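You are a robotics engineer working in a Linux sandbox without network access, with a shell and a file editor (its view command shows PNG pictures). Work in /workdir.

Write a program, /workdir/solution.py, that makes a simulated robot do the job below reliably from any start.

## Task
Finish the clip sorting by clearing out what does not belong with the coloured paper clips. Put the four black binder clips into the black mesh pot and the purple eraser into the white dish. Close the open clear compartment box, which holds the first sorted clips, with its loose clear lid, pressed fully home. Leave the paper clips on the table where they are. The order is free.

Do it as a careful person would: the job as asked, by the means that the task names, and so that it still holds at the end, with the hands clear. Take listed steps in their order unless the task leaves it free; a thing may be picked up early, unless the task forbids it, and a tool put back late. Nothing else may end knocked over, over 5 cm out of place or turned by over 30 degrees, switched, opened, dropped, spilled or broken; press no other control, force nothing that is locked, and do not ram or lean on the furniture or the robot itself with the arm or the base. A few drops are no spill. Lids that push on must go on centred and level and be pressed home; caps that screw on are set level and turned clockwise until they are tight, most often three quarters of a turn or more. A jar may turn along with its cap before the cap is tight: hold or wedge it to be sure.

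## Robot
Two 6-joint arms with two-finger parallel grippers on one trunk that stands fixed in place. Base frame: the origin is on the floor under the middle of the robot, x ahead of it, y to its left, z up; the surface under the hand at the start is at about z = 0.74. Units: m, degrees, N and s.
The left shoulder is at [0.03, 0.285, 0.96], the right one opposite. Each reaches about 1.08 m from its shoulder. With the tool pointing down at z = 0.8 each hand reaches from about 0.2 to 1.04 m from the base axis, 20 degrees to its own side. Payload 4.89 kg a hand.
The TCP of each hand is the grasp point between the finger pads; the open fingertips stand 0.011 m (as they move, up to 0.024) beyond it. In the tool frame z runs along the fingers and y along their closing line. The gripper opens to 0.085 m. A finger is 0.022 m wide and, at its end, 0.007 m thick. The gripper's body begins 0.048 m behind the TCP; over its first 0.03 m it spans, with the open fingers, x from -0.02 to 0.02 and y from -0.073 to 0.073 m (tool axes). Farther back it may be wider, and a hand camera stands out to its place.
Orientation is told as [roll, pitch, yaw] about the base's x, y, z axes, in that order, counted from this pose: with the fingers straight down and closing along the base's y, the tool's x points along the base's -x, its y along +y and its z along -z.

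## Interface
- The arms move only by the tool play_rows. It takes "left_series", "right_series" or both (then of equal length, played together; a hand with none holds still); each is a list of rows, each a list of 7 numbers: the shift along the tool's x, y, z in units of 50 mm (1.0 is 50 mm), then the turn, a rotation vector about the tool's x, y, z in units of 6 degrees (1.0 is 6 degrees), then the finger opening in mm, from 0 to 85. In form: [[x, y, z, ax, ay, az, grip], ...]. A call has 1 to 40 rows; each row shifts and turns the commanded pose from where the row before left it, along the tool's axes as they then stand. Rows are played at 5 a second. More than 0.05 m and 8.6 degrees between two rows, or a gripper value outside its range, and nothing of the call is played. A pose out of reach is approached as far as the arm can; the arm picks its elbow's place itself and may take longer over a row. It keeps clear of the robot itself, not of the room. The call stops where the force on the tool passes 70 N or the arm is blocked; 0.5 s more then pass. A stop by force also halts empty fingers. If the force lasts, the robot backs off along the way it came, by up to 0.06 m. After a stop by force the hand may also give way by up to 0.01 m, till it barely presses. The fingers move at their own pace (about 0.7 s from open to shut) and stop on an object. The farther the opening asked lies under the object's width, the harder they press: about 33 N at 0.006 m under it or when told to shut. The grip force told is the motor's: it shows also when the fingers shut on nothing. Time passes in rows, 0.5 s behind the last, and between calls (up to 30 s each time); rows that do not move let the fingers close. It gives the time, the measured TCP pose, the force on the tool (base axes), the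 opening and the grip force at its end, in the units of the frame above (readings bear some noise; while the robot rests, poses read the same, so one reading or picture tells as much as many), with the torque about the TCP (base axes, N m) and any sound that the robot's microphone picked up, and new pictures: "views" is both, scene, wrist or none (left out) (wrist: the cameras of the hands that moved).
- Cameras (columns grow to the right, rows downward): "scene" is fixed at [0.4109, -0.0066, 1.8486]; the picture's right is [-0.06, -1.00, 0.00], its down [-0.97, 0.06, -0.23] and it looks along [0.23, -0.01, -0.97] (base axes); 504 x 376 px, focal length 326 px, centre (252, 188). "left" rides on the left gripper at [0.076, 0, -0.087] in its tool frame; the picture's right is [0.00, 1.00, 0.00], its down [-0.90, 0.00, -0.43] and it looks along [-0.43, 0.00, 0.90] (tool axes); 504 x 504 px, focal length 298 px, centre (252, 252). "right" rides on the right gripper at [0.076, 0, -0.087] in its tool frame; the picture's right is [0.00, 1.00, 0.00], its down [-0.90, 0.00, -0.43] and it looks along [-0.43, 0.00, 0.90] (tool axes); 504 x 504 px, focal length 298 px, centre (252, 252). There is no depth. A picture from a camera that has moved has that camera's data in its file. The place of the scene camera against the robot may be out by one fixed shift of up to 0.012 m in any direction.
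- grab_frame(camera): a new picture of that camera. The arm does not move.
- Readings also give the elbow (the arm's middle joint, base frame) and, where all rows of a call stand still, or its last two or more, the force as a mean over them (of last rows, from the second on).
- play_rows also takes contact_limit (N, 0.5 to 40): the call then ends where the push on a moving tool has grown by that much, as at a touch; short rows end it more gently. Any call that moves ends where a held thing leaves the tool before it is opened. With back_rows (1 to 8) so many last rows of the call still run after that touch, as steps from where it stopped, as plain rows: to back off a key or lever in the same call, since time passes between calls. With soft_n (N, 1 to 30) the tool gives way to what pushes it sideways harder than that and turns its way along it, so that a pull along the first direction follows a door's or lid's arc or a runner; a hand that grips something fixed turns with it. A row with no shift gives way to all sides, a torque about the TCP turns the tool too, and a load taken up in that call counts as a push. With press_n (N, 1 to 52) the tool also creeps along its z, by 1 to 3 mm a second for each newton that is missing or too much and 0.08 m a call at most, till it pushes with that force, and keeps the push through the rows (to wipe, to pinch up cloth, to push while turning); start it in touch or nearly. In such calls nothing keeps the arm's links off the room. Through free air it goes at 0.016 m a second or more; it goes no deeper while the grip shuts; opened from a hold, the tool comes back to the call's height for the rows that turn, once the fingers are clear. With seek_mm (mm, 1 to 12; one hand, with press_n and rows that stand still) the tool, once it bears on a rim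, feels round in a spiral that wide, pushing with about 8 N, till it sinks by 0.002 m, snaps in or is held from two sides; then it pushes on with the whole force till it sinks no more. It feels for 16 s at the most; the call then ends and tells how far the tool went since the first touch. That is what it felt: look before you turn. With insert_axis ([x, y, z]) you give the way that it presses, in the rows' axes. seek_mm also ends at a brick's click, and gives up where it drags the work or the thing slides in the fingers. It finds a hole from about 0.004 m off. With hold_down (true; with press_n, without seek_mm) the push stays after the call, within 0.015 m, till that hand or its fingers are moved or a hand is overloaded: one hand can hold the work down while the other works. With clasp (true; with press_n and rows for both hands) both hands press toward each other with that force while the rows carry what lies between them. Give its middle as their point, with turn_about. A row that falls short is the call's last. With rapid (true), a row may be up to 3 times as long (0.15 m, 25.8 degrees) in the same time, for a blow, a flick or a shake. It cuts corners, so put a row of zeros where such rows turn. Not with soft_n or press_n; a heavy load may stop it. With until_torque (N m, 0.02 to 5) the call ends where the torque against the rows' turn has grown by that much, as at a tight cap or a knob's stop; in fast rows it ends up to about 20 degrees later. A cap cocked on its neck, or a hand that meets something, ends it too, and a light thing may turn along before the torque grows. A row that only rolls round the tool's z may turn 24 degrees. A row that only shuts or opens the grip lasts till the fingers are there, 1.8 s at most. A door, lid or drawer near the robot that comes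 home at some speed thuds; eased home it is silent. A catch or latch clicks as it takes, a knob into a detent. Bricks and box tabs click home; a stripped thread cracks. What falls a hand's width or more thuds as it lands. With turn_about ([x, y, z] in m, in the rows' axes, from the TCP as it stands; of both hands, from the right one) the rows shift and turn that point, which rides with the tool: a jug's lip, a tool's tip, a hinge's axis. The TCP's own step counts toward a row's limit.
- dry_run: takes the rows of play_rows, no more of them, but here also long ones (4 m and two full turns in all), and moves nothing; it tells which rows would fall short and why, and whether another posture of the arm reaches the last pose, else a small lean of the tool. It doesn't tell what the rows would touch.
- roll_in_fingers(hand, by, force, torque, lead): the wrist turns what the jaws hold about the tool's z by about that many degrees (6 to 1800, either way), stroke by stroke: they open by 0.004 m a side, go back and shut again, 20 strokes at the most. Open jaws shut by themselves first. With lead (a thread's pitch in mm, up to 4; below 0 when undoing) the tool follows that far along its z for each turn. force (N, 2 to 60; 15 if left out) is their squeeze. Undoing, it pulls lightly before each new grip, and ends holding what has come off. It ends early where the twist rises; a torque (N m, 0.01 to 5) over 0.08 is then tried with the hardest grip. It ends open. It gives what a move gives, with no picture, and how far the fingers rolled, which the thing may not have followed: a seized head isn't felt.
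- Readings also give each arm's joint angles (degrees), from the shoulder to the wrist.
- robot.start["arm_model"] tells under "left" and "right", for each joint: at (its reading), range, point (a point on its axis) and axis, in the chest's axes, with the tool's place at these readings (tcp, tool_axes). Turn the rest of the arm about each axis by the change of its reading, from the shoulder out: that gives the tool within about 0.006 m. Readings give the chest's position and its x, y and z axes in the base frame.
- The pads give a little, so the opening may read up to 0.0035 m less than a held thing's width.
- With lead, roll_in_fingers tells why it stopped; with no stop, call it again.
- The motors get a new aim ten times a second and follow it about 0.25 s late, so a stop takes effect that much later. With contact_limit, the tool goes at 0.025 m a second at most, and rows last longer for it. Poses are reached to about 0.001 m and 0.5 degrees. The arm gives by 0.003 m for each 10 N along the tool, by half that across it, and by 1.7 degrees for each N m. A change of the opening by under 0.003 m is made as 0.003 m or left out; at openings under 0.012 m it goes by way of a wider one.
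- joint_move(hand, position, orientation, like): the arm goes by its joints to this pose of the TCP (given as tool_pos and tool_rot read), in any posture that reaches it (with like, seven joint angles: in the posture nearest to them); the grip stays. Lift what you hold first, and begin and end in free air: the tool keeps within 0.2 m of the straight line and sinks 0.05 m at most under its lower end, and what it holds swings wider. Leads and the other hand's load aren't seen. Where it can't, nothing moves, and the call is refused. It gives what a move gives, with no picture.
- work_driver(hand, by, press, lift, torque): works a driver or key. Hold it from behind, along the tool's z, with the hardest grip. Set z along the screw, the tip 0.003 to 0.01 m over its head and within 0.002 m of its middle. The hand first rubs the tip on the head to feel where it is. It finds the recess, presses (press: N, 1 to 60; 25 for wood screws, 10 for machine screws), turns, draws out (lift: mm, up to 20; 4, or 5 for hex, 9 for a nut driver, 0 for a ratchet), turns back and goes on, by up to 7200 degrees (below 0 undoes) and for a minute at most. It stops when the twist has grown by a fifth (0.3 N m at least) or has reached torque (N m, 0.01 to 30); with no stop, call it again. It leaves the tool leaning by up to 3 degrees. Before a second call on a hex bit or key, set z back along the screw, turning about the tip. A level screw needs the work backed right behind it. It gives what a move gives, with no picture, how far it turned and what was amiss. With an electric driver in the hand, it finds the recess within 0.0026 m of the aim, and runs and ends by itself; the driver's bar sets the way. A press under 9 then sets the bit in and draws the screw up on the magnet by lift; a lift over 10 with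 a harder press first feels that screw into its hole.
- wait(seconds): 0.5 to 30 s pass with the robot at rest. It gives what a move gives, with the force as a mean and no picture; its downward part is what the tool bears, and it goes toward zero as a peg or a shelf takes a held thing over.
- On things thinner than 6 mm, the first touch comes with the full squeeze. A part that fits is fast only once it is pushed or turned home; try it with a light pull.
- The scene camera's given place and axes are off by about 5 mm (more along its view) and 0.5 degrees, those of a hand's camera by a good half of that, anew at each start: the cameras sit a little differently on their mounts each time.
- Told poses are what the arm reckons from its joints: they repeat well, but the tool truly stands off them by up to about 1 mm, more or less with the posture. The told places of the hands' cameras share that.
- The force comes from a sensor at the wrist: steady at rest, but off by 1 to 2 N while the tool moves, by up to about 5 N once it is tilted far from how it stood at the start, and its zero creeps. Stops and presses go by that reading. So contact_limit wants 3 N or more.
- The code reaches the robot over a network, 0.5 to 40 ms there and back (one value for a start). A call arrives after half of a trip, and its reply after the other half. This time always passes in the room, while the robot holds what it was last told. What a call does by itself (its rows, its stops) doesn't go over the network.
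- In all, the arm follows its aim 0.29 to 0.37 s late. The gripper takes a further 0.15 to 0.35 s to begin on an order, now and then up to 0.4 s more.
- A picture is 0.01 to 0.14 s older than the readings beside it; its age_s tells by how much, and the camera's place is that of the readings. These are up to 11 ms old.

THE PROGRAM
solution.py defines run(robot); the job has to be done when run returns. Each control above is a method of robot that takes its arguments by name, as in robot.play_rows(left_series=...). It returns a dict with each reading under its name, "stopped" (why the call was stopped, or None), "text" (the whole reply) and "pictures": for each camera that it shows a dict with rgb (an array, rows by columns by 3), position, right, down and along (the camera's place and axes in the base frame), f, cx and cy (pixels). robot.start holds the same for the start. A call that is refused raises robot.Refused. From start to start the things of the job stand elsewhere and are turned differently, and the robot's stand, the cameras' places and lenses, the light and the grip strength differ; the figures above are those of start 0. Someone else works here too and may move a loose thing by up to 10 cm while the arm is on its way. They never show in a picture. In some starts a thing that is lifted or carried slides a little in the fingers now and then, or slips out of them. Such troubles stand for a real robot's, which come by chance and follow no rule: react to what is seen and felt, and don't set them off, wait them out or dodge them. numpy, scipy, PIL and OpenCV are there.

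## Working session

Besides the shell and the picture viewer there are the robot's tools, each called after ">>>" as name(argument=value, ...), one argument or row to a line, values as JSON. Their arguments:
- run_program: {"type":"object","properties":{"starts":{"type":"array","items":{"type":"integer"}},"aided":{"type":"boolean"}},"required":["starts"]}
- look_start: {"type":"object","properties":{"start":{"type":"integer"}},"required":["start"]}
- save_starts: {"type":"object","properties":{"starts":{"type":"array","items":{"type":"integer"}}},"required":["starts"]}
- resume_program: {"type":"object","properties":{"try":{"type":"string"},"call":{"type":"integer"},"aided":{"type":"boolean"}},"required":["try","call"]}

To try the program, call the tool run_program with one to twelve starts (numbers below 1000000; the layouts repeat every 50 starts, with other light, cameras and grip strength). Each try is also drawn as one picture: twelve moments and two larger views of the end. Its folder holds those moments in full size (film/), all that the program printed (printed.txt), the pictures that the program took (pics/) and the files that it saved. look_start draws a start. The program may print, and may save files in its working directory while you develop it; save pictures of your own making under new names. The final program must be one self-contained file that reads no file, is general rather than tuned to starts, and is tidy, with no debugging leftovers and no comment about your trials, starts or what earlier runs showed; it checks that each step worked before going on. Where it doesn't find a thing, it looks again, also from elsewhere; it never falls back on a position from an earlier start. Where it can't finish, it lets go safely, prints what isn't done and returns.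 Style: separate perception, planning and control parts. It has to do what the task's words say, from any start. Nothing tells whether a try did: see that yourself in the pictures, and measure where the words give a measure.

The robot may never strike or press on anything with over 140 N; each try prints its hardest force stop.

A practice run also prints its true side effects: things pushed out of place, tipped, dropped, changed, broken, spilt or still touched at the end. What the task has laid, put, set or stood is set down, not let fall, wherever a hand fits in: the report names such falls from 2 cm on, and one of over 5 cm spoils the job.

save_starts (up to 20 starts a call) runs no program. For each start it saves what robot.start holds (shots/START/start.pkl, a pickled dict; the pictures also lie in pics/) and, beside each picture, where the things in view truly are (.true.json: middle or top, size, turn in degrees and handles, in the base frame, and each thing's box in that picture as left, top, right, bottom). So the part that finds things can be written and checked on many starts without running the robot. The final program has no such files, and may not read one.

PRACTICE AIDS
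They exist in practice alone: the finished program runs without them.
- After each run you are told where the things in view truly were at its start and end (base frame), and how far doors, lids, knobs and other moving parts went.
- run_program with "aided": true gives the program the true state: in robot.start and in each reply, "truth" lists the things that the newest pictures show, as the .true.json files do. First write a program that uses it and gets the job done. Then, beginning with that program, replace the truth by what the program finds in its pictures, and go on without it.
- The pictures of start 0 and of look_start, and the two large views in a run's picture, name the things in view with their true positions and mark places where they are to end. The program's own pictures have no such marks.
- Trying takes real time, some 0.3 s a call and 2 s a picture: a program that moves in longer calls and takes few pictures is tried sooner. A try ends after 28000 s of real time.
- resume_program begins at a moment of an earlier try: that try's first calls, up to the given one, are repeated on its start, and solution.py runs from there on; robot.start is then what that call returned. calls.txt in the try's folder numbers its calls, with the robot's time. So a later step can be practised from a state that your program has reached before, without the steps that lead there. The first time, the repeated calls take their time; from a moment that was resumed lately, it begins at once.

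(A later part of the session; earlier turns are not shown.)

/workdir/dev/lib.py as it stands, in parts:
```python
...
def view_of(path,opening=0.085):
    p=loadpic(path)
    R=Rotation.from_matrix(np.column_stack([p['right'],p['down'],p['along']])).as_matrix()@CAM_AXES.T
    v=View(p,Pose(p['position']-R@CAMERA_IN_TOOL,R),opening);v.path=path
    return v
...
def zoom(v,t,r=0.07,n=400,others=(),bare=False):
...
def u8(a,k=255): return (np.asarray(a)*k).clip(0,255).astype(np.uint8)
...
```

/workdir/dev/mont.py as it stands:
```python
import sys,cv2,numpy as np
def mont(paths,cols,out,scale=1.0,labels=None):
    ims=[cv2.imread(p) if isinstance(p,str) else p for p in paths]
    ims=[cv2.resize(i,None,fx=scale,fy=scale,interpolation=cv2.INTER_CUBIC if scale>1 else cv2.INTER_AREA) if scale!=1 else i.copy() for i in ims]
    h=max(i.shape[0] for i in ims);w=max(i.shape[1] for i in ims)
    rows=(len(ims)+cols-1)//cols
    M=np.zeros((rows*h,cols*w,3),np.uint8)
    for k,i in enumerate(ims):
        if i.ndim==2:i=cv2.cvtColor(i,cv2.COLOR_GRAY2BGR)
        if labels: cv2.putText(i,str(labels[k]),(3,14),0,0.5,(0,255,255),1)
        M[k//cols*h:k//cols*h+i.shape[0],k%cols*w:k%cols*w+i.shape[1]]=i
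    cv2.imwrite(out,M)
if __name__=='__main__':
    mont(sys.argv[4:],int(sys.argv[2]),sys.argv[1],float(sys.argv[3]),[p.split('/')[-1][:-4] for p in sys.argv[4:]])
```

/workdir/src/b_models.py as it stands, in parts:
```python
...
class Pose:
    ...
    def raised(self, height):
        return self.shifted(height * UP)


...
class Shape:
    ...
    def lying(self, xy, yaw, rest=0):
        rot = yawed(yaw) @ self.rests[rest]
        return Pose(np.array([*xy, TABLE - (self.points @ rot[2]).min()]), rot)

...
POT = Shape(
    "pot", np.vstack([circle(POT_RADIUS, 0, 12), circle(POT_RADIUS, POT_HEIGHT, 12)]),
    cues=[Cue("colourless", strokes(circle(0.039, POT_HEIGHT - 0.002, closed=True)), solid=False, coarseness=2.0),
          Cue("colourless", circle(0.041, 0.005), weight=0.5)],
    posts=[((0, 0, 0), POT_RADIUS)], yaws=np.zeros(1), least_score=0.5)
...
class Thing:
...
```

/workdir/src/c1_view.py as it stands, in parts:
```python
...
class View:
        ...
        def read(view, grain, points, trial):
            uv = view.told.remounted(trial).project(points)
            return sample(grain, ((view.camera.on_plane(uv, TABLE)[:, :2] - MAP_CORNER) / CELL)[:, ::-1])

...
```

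>>> run_program(
  starts=[430,431,432,433,434,435,436,437,438,439],
)

```text
start 430: the program ran to its end; ended at 406 s after 177 calls; force stops 0; side effects: none; picture: runs/065_start430/film.png
truly, at the start (base frame, m): compartment box middle [0.49, 0.103, 0.75], turned -90.0 degrees; binder clip middle [0.877, -0.071, 0.748], turned 49.0 degrees; pen pot middle [0.588, -0.354, 0.789], turned 127.0 degrees; binder clip middle [0.757, -0.048, 0.748], turned 1.0 degrees; binder clip middle [0.846, 0.187, 0.748], turned -109.0 degrees; binder clip middle [0.605, 0.014, 0.748], turned 115.0 degrees; eraser middle [0.776, 0.204, 0.746], turned 69.0 degrees; weighing dish middle [1.036, -0.266, 0.752], turned -13.0 degrees; tare key middle [0.718, -0.325, 0.757], slid to -0.0 (shut 0.0, open 0.002); power key middle [0.718, -0.245, 0.757], slid to -0.0 (shut 0.0, open 0.002); counting scale middle [0.76, -0.285, 0.751], turned -90.0 degrees; pick-up magnet middle [0.75, -0.51, 0.77], turned -90.0 degrees; box lid middle [0.54, -0.06, 0.743], turned -90.0 degrees; paper clip middle [0.503, 0.13, 0.743], turned -90.0 degrees; paper clip middle [0.477, 0.131, 0.743], turned -90.0 degrees; paper clip middle [0.503, 0.069, 0.743], turned -90.0 degrees
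truly, at the end (base frame, m): compartment box middle [0.495, 0.097, 0.75], turned -90.0 degrees; binder clip middle [0.593, -0.342, 0.763], turned 22.0 degrees; pen pot middle [0.59, -0.355, 0.789], turned 124.0 degrees; binder clip middle [0.585, -0.356, 0.752], turned -27.0 degrees; binder clip middle [0.587, -0.347, 0.776], turned -148.0 degrees; binder clip middle [0.593, -0.36, 0.76], turned 96.0 degrees; eraser middle [1.036, -0.265, 0.762], turned -8.0 degrees; weighing dish middle [1.036, -0.266, 0.752], turned -13.0 degrees
truly, parts that move: tare key slides from 0 (shut) to 2 (open) mm: -0 at the start, -0 to -0 on the way, -0 at the end; power key slides from 0 (shut) to 2 (open) mm: -0 at the start, -0 to -0 on the way, -0 at the end; blue-edged board turns from 4 (shut) to -50 (open) degrees: 0 at the start, 0 to 0 on the way, 0 at the end
The job is done.

start 431: the program ran to its end; ended at 408 s after 181 calls; force stops 0; side effects: none; picture: runs/065_start431/film.png
truly, at the start (base frame, m): compartment box middle [0.39, 0.103, 0.75], turned -90.0 degrees; binder clip middle [0.765, -0.089, 0.748], turned 119.0 degrees; pen pot middle [0.482, -0.227, 0.789], turned -40.0 degrees; binder clip middle [0.67, -0.019, 0.748], turned -34.0 degrees; binder clip middle [0.741, 0.187, 0.748], turned -107.0 degrees; binder clip middle [0.588, 0.051, 0.748], turned -43.0 degrees; eraser middle [0.682, 0.075, 0.746], turned 126.0 degrees; weighing dish middle [0.922, -0.128, 0.752], turned -114.0 degrees; tare key middle [0.618, -0.325, 0.757], slid to -0.0 (shut 0.0, open 0.002); power key middle [0.618, -0.245, 0.757], slid to -0.0 (shut 0.0, open 0.002); counting scale middle [0.66, -0.285, 0.751], turned -90.0 degrees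; pick-up magnet middle [0.65, -0.51, 0.77], turned -90.0 degrees; short cardboard screen middle [0.938, -0.496, 0.935], turned -90.0 degrees; computer mouse middle [0.85, -0.448, 0.763], turned -82.0 degrees; paper clip middle [0.403, 0.131, 0.743], turned -90.0 degrees; paper clip middle [0.403, 0.069, 0.743], turned -90.0 degrees
truly, at the end (base frame, m): compartment box middle [0.395, 0.098, 0.75], turned -90.0 degrees; binder clip middle [0.489, -0.234, 0.764], turned 101.0 degrees; pen pot middle [0.485, -0.23, 0.789], turned -40.0 degrees; binder clip middle [0.48, -0.231, 0.752], turned -57.0 degrees; binder clip middle [0.478, -0.232, 0.772], turned -135.0 degrees; binder clip middle [0.497, -0.223, 0.755], turned -133.0 degrees; eraser middle [0.923, -0.126, 0.763], turned 60.0 degrees; weighing dish middle [0.922, -0.125, 0.752], turned -114.0 degrees
truly, parts that move: tare key slides from 0 (shut) to 2 (open) mm: -0 at the start, -0 to -0 on the way, -0 at the end; power key slides from 0 (shut) to 2 (open) mm: -0 at the start, -0 to -0 on the way, -0 at the end; blue-edged board turns from 4 (shut) to -50 (open) degrees: 0 at the start, 0 to 0 on the way, 0 at the end
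The job is done.

start 432: the program ran to its end; ended at 747 s after 319 calls; force stops 0; side effects: none; picture: runs/065_start432/film.png
truly, at the start (base frame, m): compartment box middle [0.44, 0.103, 0.75], turned -90.0 degrees; binder clip middle [0.799, -0.112, 0.748], turned 108.0 degrees; pen pot middle [0.557, -0.301, 0.789], turned -152.0 degrees; binder clip middle [0.712, -0.055, 0.748], turned -45.0 degrees; binder clip middle [0.799, 0.17, 0.748], turned -104.0 degrees; binder clip middle [0.579, 0.016, 0.748], turned 128.0 degrees; eraser middle [0.926, 0.191, 0.746], turned 62.0 degrees; weighing dish middle [0.995, -0.116, 0.752], turned -123.0 degrees; power key middle [0.668, -0.245, 0.757], slid to -0.0 (shut 0.0, open 0.002); tare key middle [0.668, -0.325, 0.757], slid to -0.0 (shut 0.0, open 0.002); counting scale middle [0.71, -0.285, 0.751], turned -90.0 degrees; box lid middle [0.49, -0.06, 0.743], turned -90.0 degrees; paper clip middle [0.453, 0.131, 0.743], turned -90.0 degrees; paper clip middle [0.427, 0.131, 0.743], turned -90.0 degrees; paper clip middle [0.453, 0.069, 0.743], turned -90.0 degrees; paper clip middle [0.427, 0.069, 0.743], turned -90.0 degrees
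truly, at the end (base frame, m): compartment box middle [0.446, 0.097, 0.75], turned -90.0 degrees; binder clip middle [0.565, -0.3, 0.759], turned 108.0 degrees; pen pot middle [0.559, -0.302, 0.789], turned -150.0 degrees; binder clip middle [0.555, -0.302, 0.752], turned -72.0 degrees; binder clip middle [0.539, -0.309, 0.791], turned 89.0 degrees; binder clip middle [0.553, -0.305, 0.768], turned 98.0 degrees; eraser middle [0.995, -0.116, 0.761], turned 21.0 degrees; weighing dish middle [0.996, -0.115, 0.752], turned -123.0 degrees
truly, parts that move: power key slides from 0 (shut) to 2 (open) mm: -0 at the start, -0 to -0 on the way, -0 at the end; tare key slides from 0 (shut) to 2 (open) mm: -0 at the start, -0 to -0 on the way, -0 at the end; blue-edged board turns from 4 (shut) to -50 (open) degrees: 0 at the start, 0 to 0 on the way, 0 at the end; wide cable flap turns from 0 (shut) to 100 (open) degrees: -0 at the start, -0 to -0 on the way, -0 at the end; narrow cable flap turns from 0 (shut) to 100 (open) degrees: -0 at the start, -0 to -0 on the way, -0 at the end
Looking again, since the binder clip slipped from the fingers.
Looking again, since the binder clip slipped from the fingers.
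Looking again, since the eraser slipped from the fingers.
The job is done.

start 433: the program ran to its end; ended at 441 s after 188 calls; force stops 0; side effects: none; picture: runs/065_start433/film.png
truly, at the start (base frame, m): compartment box middle [0.49, 0.103, 0.75], turned -90.0 degrees; binder clip middle [0.89, -0.09, 0.748], turned -90.0 degrees; pen pot middle [0.605, -0.356, 0.789], turned -68.0 degrees; binder clip middle [0.8, -0.01, 0.748], turned -60.0 degrees; binder clip middle [0.793, 0.268, 0.748], turned 131.0 degrees; binder clip middle [0.635, 0.01, 0.748], turned 66.0 degrees; eraser middle [0.776, -0.083, 0.746], turned -98.0 degrees; weighing dish middle [0.928, -0.221, 0.752], turned -161.0 degrees; paper clip middle [0.503, 0.13, 0.743], turned -90.0 degrees; paper clip middle [0.477, 0.131, 0.743], turned -90.0 degrees; paper clip middle [0.503, 0.069, 0.743], turned -90.0 degrees; paper clip middle [0.477, 0.069, 0.743], turned -90.0 degrees; power key middle [0.718, -0.245, 0.757], slid to -0.0 (shut 0.0, open 0.002); box lid middle [0.54, -0.06, 0.743], turned -90.0 degrees; tare key middle [0.718, -0.325, 0.757], slid to -0.0 (shut 0.0, open 0.002)
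truly, at the end (base frame, m): compartment box middle [0.496, 0.098, 0.75], turned -90.0 degrees; pen pot middle [0.603, -0.354, 0.789], turned -68.0 degrees; binder clip middle [0.614, -0.363, 0.769], turned -127.0 degrees; binder clip middle [0.599, -0.349, 0.792], turned -134.0 degrees; binder clip middle [0.609, -0.357, 0.752], turned -121.0 degrees; eraser middle [0.929, -0.222, 0.762], turned -112.0 degrees; weighing dish middle [0.928, -0.222, 0.752], turned -161.0 degrees
truly, parts that move: power key slides from 0 (shut) to 2 (open) mm: -0 at the start, -0 to -0 on the way, -0 at the end; tare key slides from 0 (shut) to 2 (open) mm: -0 at the start, -0 to -0 on the way, -0 at the end; blue-edged board turns from 4 (shut) to -50 (open) degrees: 0 at the start, 0 to 0 on the way, 0 at the end
The job is done.

start 434: the program ran to its end; ended at 851 s after 357 calls; force stops 0; side effects: none; picture: runs/065_start434/film.png
truly, at the start (base frame, m): compartment box middle [0.49, 0.153, 0.75], turned -90.0 degrees; binder clip middle [0.862, -0.044, 0.748], turned 153.0 degrees; pen pot middle [0.625, -0.23, 0.789], turned 142.0 degrees; binder clip middle [0.796, 0.028, 0.748], turned 70.0 degrees; binder clip middle [0.834, 0.277, 0.748], turned -155.0 degrees; binder clip middle [0.643, 0.104, 0.748], turned 12.0 degrees; eraser middle [0.736, 0.122, 0.746], turned 178.0 degrees; weighing dish middle [1.051, -0.038, 0.752], turned 21.0 degrees; power key middle [0.718, -0.195, 0.757], slid to -0.0 (shut 0.0, open 0.002); box lid middle [0.54, -0.01, 0.743], turned -90.0 degrees; tare key middle [0.718, -0.275, 0.757], slid to -0.0 (shut 0.0, open 0.002); counting scale middle [0.76, -0.235, 0.751], turned -90.0 degrees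; paper clip middle [0.503, 0.18, 0.743], turned -90.0 degrees; paper clip middle [0.477, 0.181, 0.743], turned -90.0 degrees; paper clip middle [0.503, 0.119, 0.743], turned -90.0 degrees; paper clip middle [0.477, 0.119, 0.743], turned -90.0 degrees
truly, at the end (base frame, m): compartment box middle [0.495, 0.149, 0.75], turned -90.0 degrees; binder clip middle [0.612, -0.226, 0.756], turned 155.0 degrees; pen pot middle [0.624, -0.229, 0.789], turned 144.0 degrees; binder clip middle [0.621, -0.228, 0.752], turned 58.0 degrees; binder clip middle [0.617, -0.226, 0.775], turned -120.0 degrees; binder clip middle [0.615, -0.227, 0.767], turned -21.0 degrees; eraser middle [1.054, -0.036, 0.762], turned 115.0 degrees; weighing dish middle [1.051, -0.037, 0.752], turned 22.0 degrees
truly, parts that move: power key slides from 0 (shut) to 2 (open) mm: -0 at the start, -0 to -0 on the way, -0 at the end; tare key slides from 0 (shut) to 2 (open) mm: -0 at the start, -0 to -0 on the way, -0 at the end; blue-edged board turns from 4 (shut) to -50 (open) degrees: 0 at the start, 0 to 0 on the way, 0 at the end; wide cable flap turns from 0 (shut) to 100 (open) degrees: -0 at the start, -0 to -0 on the way, -0 at the end; narrow cable flap turns from 0 (shut) to 100 (open) degrees: -0 at the start, -0 to -0 on the way, -0 at the end
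Looking again, since the binder clip slipped from the fingers.
Looking again, since the binder clip slipped from the fingers.
Looking again, since the binder clip slipped from the fingers.
Looking again, since the eraser slipped from the fingers.
The job is done.

start 435: the program ran to its end; ended at 427 s after 181 calls; force stops 0; side effects: none; picture: runs/065_start435/film.png
truly, at the start (base frame, m): compartment box middle [0.49, 0.053, 0.75], turned -90.0 degrees; binder clip middle [0.824, -0.118, 0.748], turned 69.0 degrees; pen pot middle [0.477, -0.219, 0.789], turned 73.0 degrees; binder clip middle [0.748, -0.12, 0.748], turned -159.0 degrees; binder clip middle [0.79, 0.177, 0.748], turned 160.0 degrees; binder clip middle [0.604, -0.005, 0.748], turned -87.0 degrees; eraser middle [0.899, 0.131, 0.746], turned 65.0 degrees; weighing dish middle [1.016, -0.29, 0.752], turned -22.0 degrees; paper clip middle [0.503, 0.08, 0.743], turned -90.0 degrees; paper clip middle [0.477, 0.081, 0.743], turned -90.0 degrees; paper clip middle [0.503, 0.019, 0.743], turned -90.0 degrees; paper clip middle [0.477, 0.019, 0.743], turned -90.0 degrees; box lid middle [0.54, -0.11, 0.743], turned -90.0 degrees; power key middle [0.718, -0.295, 0.757], slid to -0.0 (shut 0.0, open 0.002); tare key middle [0.718, -0.375, 0.757], slid to -0.0 (shut 0.0, open 0.002)
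truly, at the end (base frame, m): compartment box middle [0.494, 0.049, 0.75], turned -90.0 degrees; binder clip middle [0.483, -0.221, 0.764], turned 69.0 degrees; pen pot middle [0.481, -0.215, 0.789], turned 78.0 degrees; binder clip middle [0.489, -0.213, 0.758], turned -178.0 degrees; binder clip middle [0.478, -0.22, 0.771], turned 149.0 degrees; binder clip middle [0.486, -0.215, 0.752], turned -86.0 degrees; eraser middle [1.017, -0.291, 0.763], turned -17.0 degrees; weighing dish middle [1.017, -0.291, 0.752], turned -22.0 degrees
truly, parts that move: power key slides from 0 (shut) to 2 (open) mm: -0 at the start, -0 to -0 on the way, -0 at the end; tare key slides from 0 (shut) to 2 (open) mm: -0 at the start, -0 to -0 on the way, -0 at the end; blue-edged board turns from 4 (shut) to -50 (open) degrees: 0 at the start, 0 to 0 on the way, 0 at the end; wide cable flap turns from 0 (shut) to 100 (open) degrees: -0 at the start, -0 to -0 on the way, -0 at the end
The job is done.

start 436: the program ran to its end; ended at 454 s after 187 calls; force stops 0; side effects: none; picture: runs/065_start436/film.png
truly, at the start (base frame, m): compartment box middle [0.44, 0.153, 0.75], turned -90.0 degrees; binder clip middle [0.82, -0.139, 0.748], turned -3.0 degrees; pen pot middle [0.575, -0.232, 0.789], turned 144.0 degrees; binder clip middle [0.733, 0.022, 0.748], turned -22.0 degrees; binder clip middle [0.768, 0.21, 0.748], turned 144.0 degrees; binder clip middle [0.56, 0.055, 0.748], turned 101.0 degrees; eraser middle [0.694, 0.276, 0.746], turned -66.0 degrees; weighing dish middle [1.028, -0.187, 0.752], turned -67.0 degrees; power key middle [0.668, -0.195, 0.757], slid to -0.0 (shut 0.0, open 0.002); tare key middle [0.668, -0.275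, 0.757], slid to -0.0 (shut 0.0, open 0.002); counting scale middle [0.71, -0.235, 0.751], turned -90.0 degrees; box lid middle [0.49, -0.01, 0.743], turned -90.0 degrees; paper clip middle [0.453, 0.181, 0.743], turned -90.0 degrees; paper clip middle [0.427, 0.181, 0.743], turned -90.0 degrees; paper clip middle [0.453, 0.119, 0.743], turned -90.0 degrees; paper clip middle [0.427, 0.119, 0.743], turned -90.0 degrees
truly, at the end (base frame, m): compartment box middle [0.444, 0.148, 0.75], turned -90.0 degrees; binder clip middle [0.564, -0.236, 0.752], turned 4.0 degrees; pen pot middle [0.573, -0.235, 0.789], turned 140.0 degrees; binder clip middle [0.573, -0.22, 0.756], turned -73.0 degrees; binder clip middle [0.575, -0.227, 0.773], turned 146.0 degrees; binder clip middle [0.58, -0.237, 0.765], turned 77.0 degrees; eraser middle [1.031, -0.185, 0.763], turned 171.0 degrees; weighing dish middle [1.03, -0.186, 0.752], turned -65.0 degrees
truly, parts that move: power key slides from 0 (shut) to 2 (open) mm: -0 at the start, -0 to -0 on the way, -0 at the end; tare key slides from 0 (shut) to 2 (open) mm: -0 at the start, -0 to -0 on the way, -0 at the end; blue-edged board turns from 4 (shut) to -50 (open) degrees: 0 at the start, 0 to 0 on the way, 0 at the end; wide cable flap turns from 0 (shut) to 100 (open) degrees: -0 at the start, -0 to -0 on the way, -0 at the end; narrow cable flap turns from 0 (shut) to 100 (open) degrees: -0 at the start, -0 to -0 on the way, -0 at the end
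The job is done.

start 437: the program ran to its end; ended at 560 s after 231 calls; force stops 0; side effects: none; picture: runs/065_start437/film.png
truly, at the start (base frame, m): compartment box middle [0.49, 0.053, 0.75], turned -90.0 degrees; binder clip middle [0.89, -0.14, 0.748], turned -90.0 degrees; pen pot middle [0.559, -0.229, 0.789], turned -153.0 degrees; binder clip middle [0.836, -0.073, 0.748], turned -76.0 degrees; binder clip middle [0.833, 0.221, 0.748], turned 93.0 degrees; binder clip middle [0.665, -0.005, 0.748], turned -42.0 degrees; eraser middle [0.779, 0.155, 0.746], turned 69.0 degrees; weighing dish middle [1.075, -0.186, 0.752], turned -80.0 degrees; box lid middle [0.54, -0.11, 0.743], turned -90.0 degrees; paper clip middle [0.503, 0.08, 0.743], turned -90.0 degrees; power key middle [0.718, -0.295, 0.757], slid to -0.0 (shut 0.0, open 0.002); paper clip middle [0.477, 0.081, 0.743], turned -90.0 degrees; paper clip middle [0.503, 0.019, 0.743], turned -90.0 degrees; paper clip middle [0.477, 0.019, 0.743], turned -90.0 degrees; tare key middle [0.718, -0.375, 0.757], slid to -0.0 (shut 0.0, open 0.002); counting scale middle [0.76, -0.335, 0.751], turned -90.0 degrees
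truly, at the end (base frame, m): compartment box middle [0.495, 0.047, 0.75], turned -90.0 degrees; binder clip middle [0.563, -0.244, 0.764], turned -106.0 degrees; pen pot middle [0.557, -0.23, 0.789], turned -152.0 degrees; binder clip middle [0.565, -0.221, 0.757], turned -110.0 degrees; binder clip middle [0.568, -0.23, 0.774], turned 18.0 degrees; binder clip middle [0.556, -0.235, 0.752], turned -56.0 degrees; eraser middle [1.076, -0.186, 0.761], turned 15.0 degrees; weighing dish middle [1.075, -0.186, 0.752], turned -80.0 degrees
truly, parts that move: power key slides from 0 (shut) to 2 (open) mm: -0 at the start, -0 to -0 on the way, -0 at the end; tare key slides from 0 (shut) to 2 (open) mm: -0 at the start, -0 to -0 on the way, -0 at the end; blue-edged board turns from 4 (shut) to -50 (open) degrees: 0 at the start, 0 to 0 on the way, 0 at the end; wide cable flap turns from 0 (shut) to 100 (open) degrees: -0 at the start, -0 to -0 on the way, -0 at the end; narrow cable flap turns from 0 (shut) to 100 (open) degrees: -0 at the start, -0 to -0 on the way, -0 at the end
Looking again, since the lid slipped from the fingers.
The job is done.

start 438: the program ran to its end; ended at 427 s after 176 calls; force stops 0; side effects: none; picture: runs/065_start438/film.png
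truly, at the start (base frame, m): compartment box middle [0.44, 0.103, 0.75], turned -90.0 degrees; binder clip middle [0.859, -0.084, 0.748], turned -105.0 degrees; pen pot middle [0.513, -0.337, 0.789], turned 3.0 degrees; binder clip middle [0.759, -0.073, 0.748], turned 139.0 degrees; binder clip middle [0.785, 0.238, 0.748], turned 153.0 degrees; binder clip middle [0.569, 0.005, 0.748], turned -140.0 degrees; eraser middle [0.885, 0.213, 0.746], turned 154.0 degrees; weighing dish middle [0.869, -0.163, 0.752], turned 83.0 degrees; power key middle [0.668, -0.245, 0.757], slid to -0.0 (shut 0.0, open 0.002); tare key middle [0.668, -0.325, 0.757], slid to -0.0 (shut 0.0, open 0.002); counting scale middle [0.71, -0.285, 0.751], turned -90.0 degrees; paper clip middle [0.453, 0.131, 0.743], turned -90.0 degrees; paper clip middle [0.427, 0.131, 0.743], turned -90.0 degrees; paper clip middle [0.453, 0.069, 0.743], turned -90.0 degrees; box lid middle [0.49, -0.06, 0.743], turned -90.0 degrees; pick-up magnet middle [0.7, -0.51, 0.77], turned -90.0 degrees
truly, at the end (base frame, m): compartment box middle [0.445, 0.099, 0.75], turned -90.0 degrees; binder clip middle [0.51, -0.344, 0.762], turned -132.0 degrees; pen pot middle [0.515, -0.332, 0.789], turned 6.0 degrees; binder clip middle [0.519, -0.339, 0.757], turned 110.0 degrees; binder clip middle [0.509, -0.341, 0.773], turned 100.0 degrees; binder clip middle [0.512, -0.332, 0.752], turned -162.0 degrees; eraser middle [0.87, -0.165, 0.761], turned -147.0 degrees; weighing dish middle [0.868, -0.162, 0.752], turned 84.0 degrees
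truly, parts that move: power key slides from 0 (shut) to 2 (open) mm: -0 at the start, -0 to -0 on the way, -0 at the end; tare key slides from 0 (shut) to 2 (open) mm: -0 at the start, -0 to -0 on the way, -0 at the end; blue-edged board turns from 4 (shut) to -50 (open) degrees: 0 at the start, 0 to 0 on the way, 0 at the end
The job is done.

start 439: the program ran to its end; ended at 430 s after 179 calls; force stops 0; side effects: none; picture: runs/065_start439/film.png
truly, at the start (base frame, m): compartment box middle [0.49, 0.103, 0.75], turned -90.0 degrees; binder clip middle [0.882, -0.071, 0.748], turned 177.0 degrees; pen pot middle [0.516, -0.284, 0.789], turned 2.0 degrees; binder clip middle [0.775, -0.024, 0.748], turned -45.0 degrees; binder clip middle [0.837, 0.194, 0.748], turned 31.0 degrees; binder clip middle [0.661, 0.037, 0.748], turned 1.0 degrees; eraser middle [0.79, 0.046, 0.746], turned -142.0 degrees; weighing dish middle [1.016, -0.149, 0.752], turned 92.0 degrees; paper clip middle [0.503, 0.13, 0.743], turned -90.0 degrees; paper clip middle [0.477, 0.131, 0.743], turned -90.0 degrees; paper clip middle [0.503, 0.069, 0.743], turned -90.0 degrees; paper clip middle [0.477, 0.069, 0.743], turned -90.0 degrees; box lid middle [0.54, -0.06, 0.743], turned -90.0 degrees; tare key middle [0.718, -0.325, 0.757], slid to -0.0 (shut 0.0, open 0.002); power key middle [0.718, -0.245, 0.757], slid to -0.0 (shut 0.0, open 0.002); counting scale middle [0.76, -0.285, 0.751], turned -90.0 degrees
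truly, at the end (base frame, m): compartment box middle [0.495, 0.098, 0.75], turned -90.0 degrees; binder clip middle [0.52, -0.281, 0.764], turned 118.0 degrees; pen pot middle [0.513, -0.283, 0.789], turned -1.0 degrees; binder clip middle [0.511, -0.277, 0.759], turned -150.0 degrees; binder clip middle [0.516, -0.29, 0.77], turned 28.0 degrees; binder clip middle [0.512, -0.281, 0.752], turned -38.0 degrees; eraser middle [1.017, -0.148, 0.762], turned -158.0 degrees; weighing dish middle [1.017, -0.149, 0.752], turned 92.0 degrees
truly, parts that move: tare key slides from 0 (shut) to 2 (open) mm: -0 at the start, -0 to -0 on the way, -0 at the end; power key slides from 0 (shut) to 2 (open) mm: -0 at the start, -0 to -0 on the way, -0 at the end; blue-edged board turns from 4 (shut) to -50 (open) degrees: 0 at the start, 0 to 0 on the way, 0 at the end
The job is done.
```

```bash
cd /workdir; python3 dev/endcheck.py 065_start430:0.495:0.097 065_start431:0.395:0.098 065_start432:0.446:0.097 065_start433:0.496:0.098 065_start434:0.495:0.149 065_start435:0.494:0.049 065_start436:0.444:0.148 065_start437:0.495:0.047 065_start438:0.445:0.099 065_start439:0.495:0.098; grep -c snap runs/065_*/log.txt; cat > dev/potpics.py <<'E'
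from lib import *
rows=[]
for a in sys.argv[1:]:
    run,x,y=a.split(':');d='/workdir/runs/'+run;L=open(d+'/log.txt').read().split('\n')
    pics=sorted(f for f in glob.glob(d+'/pics/*.png') if not f.split('/')[-1].startswith('000'))
    idx=[i for i,l in enumerate(L) if ' pic ' in l]
    pot=Thing(POT,POT.lying((float(x),float(y)),0).raised(-0.02))
    ks=[next(k for k,j in enumerate(idx) if j>i) for i,l in enumerate(L) if l.startswith('pot_in_place')]
    r=[zoom(view_of(pics[k]),pot,0.075,300,bare=True) for k in ks][:5]
    r=[u8(255*(q/255.)**0.6,1) for q in r];rows.append(np.hstack(r+[r[0]*0]*(5-len(r))))
cv2.imwrite('../view/z.png',np.vstack(rows))
E
cd dev; python3 potpics.py 065_start433:0.603:-0.354
```

```text
065_start430 lid underside z-table 0.0148 tilt 0.9 off 0.0026 score 0.70
065_start431 lid underside z-table 0.0155 tilt 0.2 off 0.0030 score 0.53
065_start432 lid underside z-table 0.0153 tilt 0.0 off 0.0027 score 0.69
065_start433 lid underside z-table 0.0152 tilt 1.3 off 0.0030 score 0.63
065_start434 lid underside z-table 0.0160 tilt 1.4 off 0.0032 score 0.70
065_start435 lid underside z-table 0.0163 tilt 1.2 off 0.0025 score 0.63
065_start436 lid underside z-table 0.0156 tilt 0.8 off 0.0021 score 0.72
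065_start437 lid underside z-table 0.0162 tilt 1.6 off 0.0020 score 0.75
065_start438 lid underside z-table 0.0149 tilt 0.5 off 0.0012 score 0.70
065_start439 lid underside z-table 0.0168 tilt 0.3 off 0.0027 score 0.76
runs/065_start430/log.txt:1
runs/065_start431/log.txt:1
runs/065_start432/log.txt:1
runs/065_start433/log.txt:1
runs/065_start434/log.txt:1
runs/065_start435/log.txt:1
runs/065_start436/log.txt:1
runs/065_start437/log.txt:1
runs/065_start438/log.txt:1
runs/065_start439/log.txt:1
```

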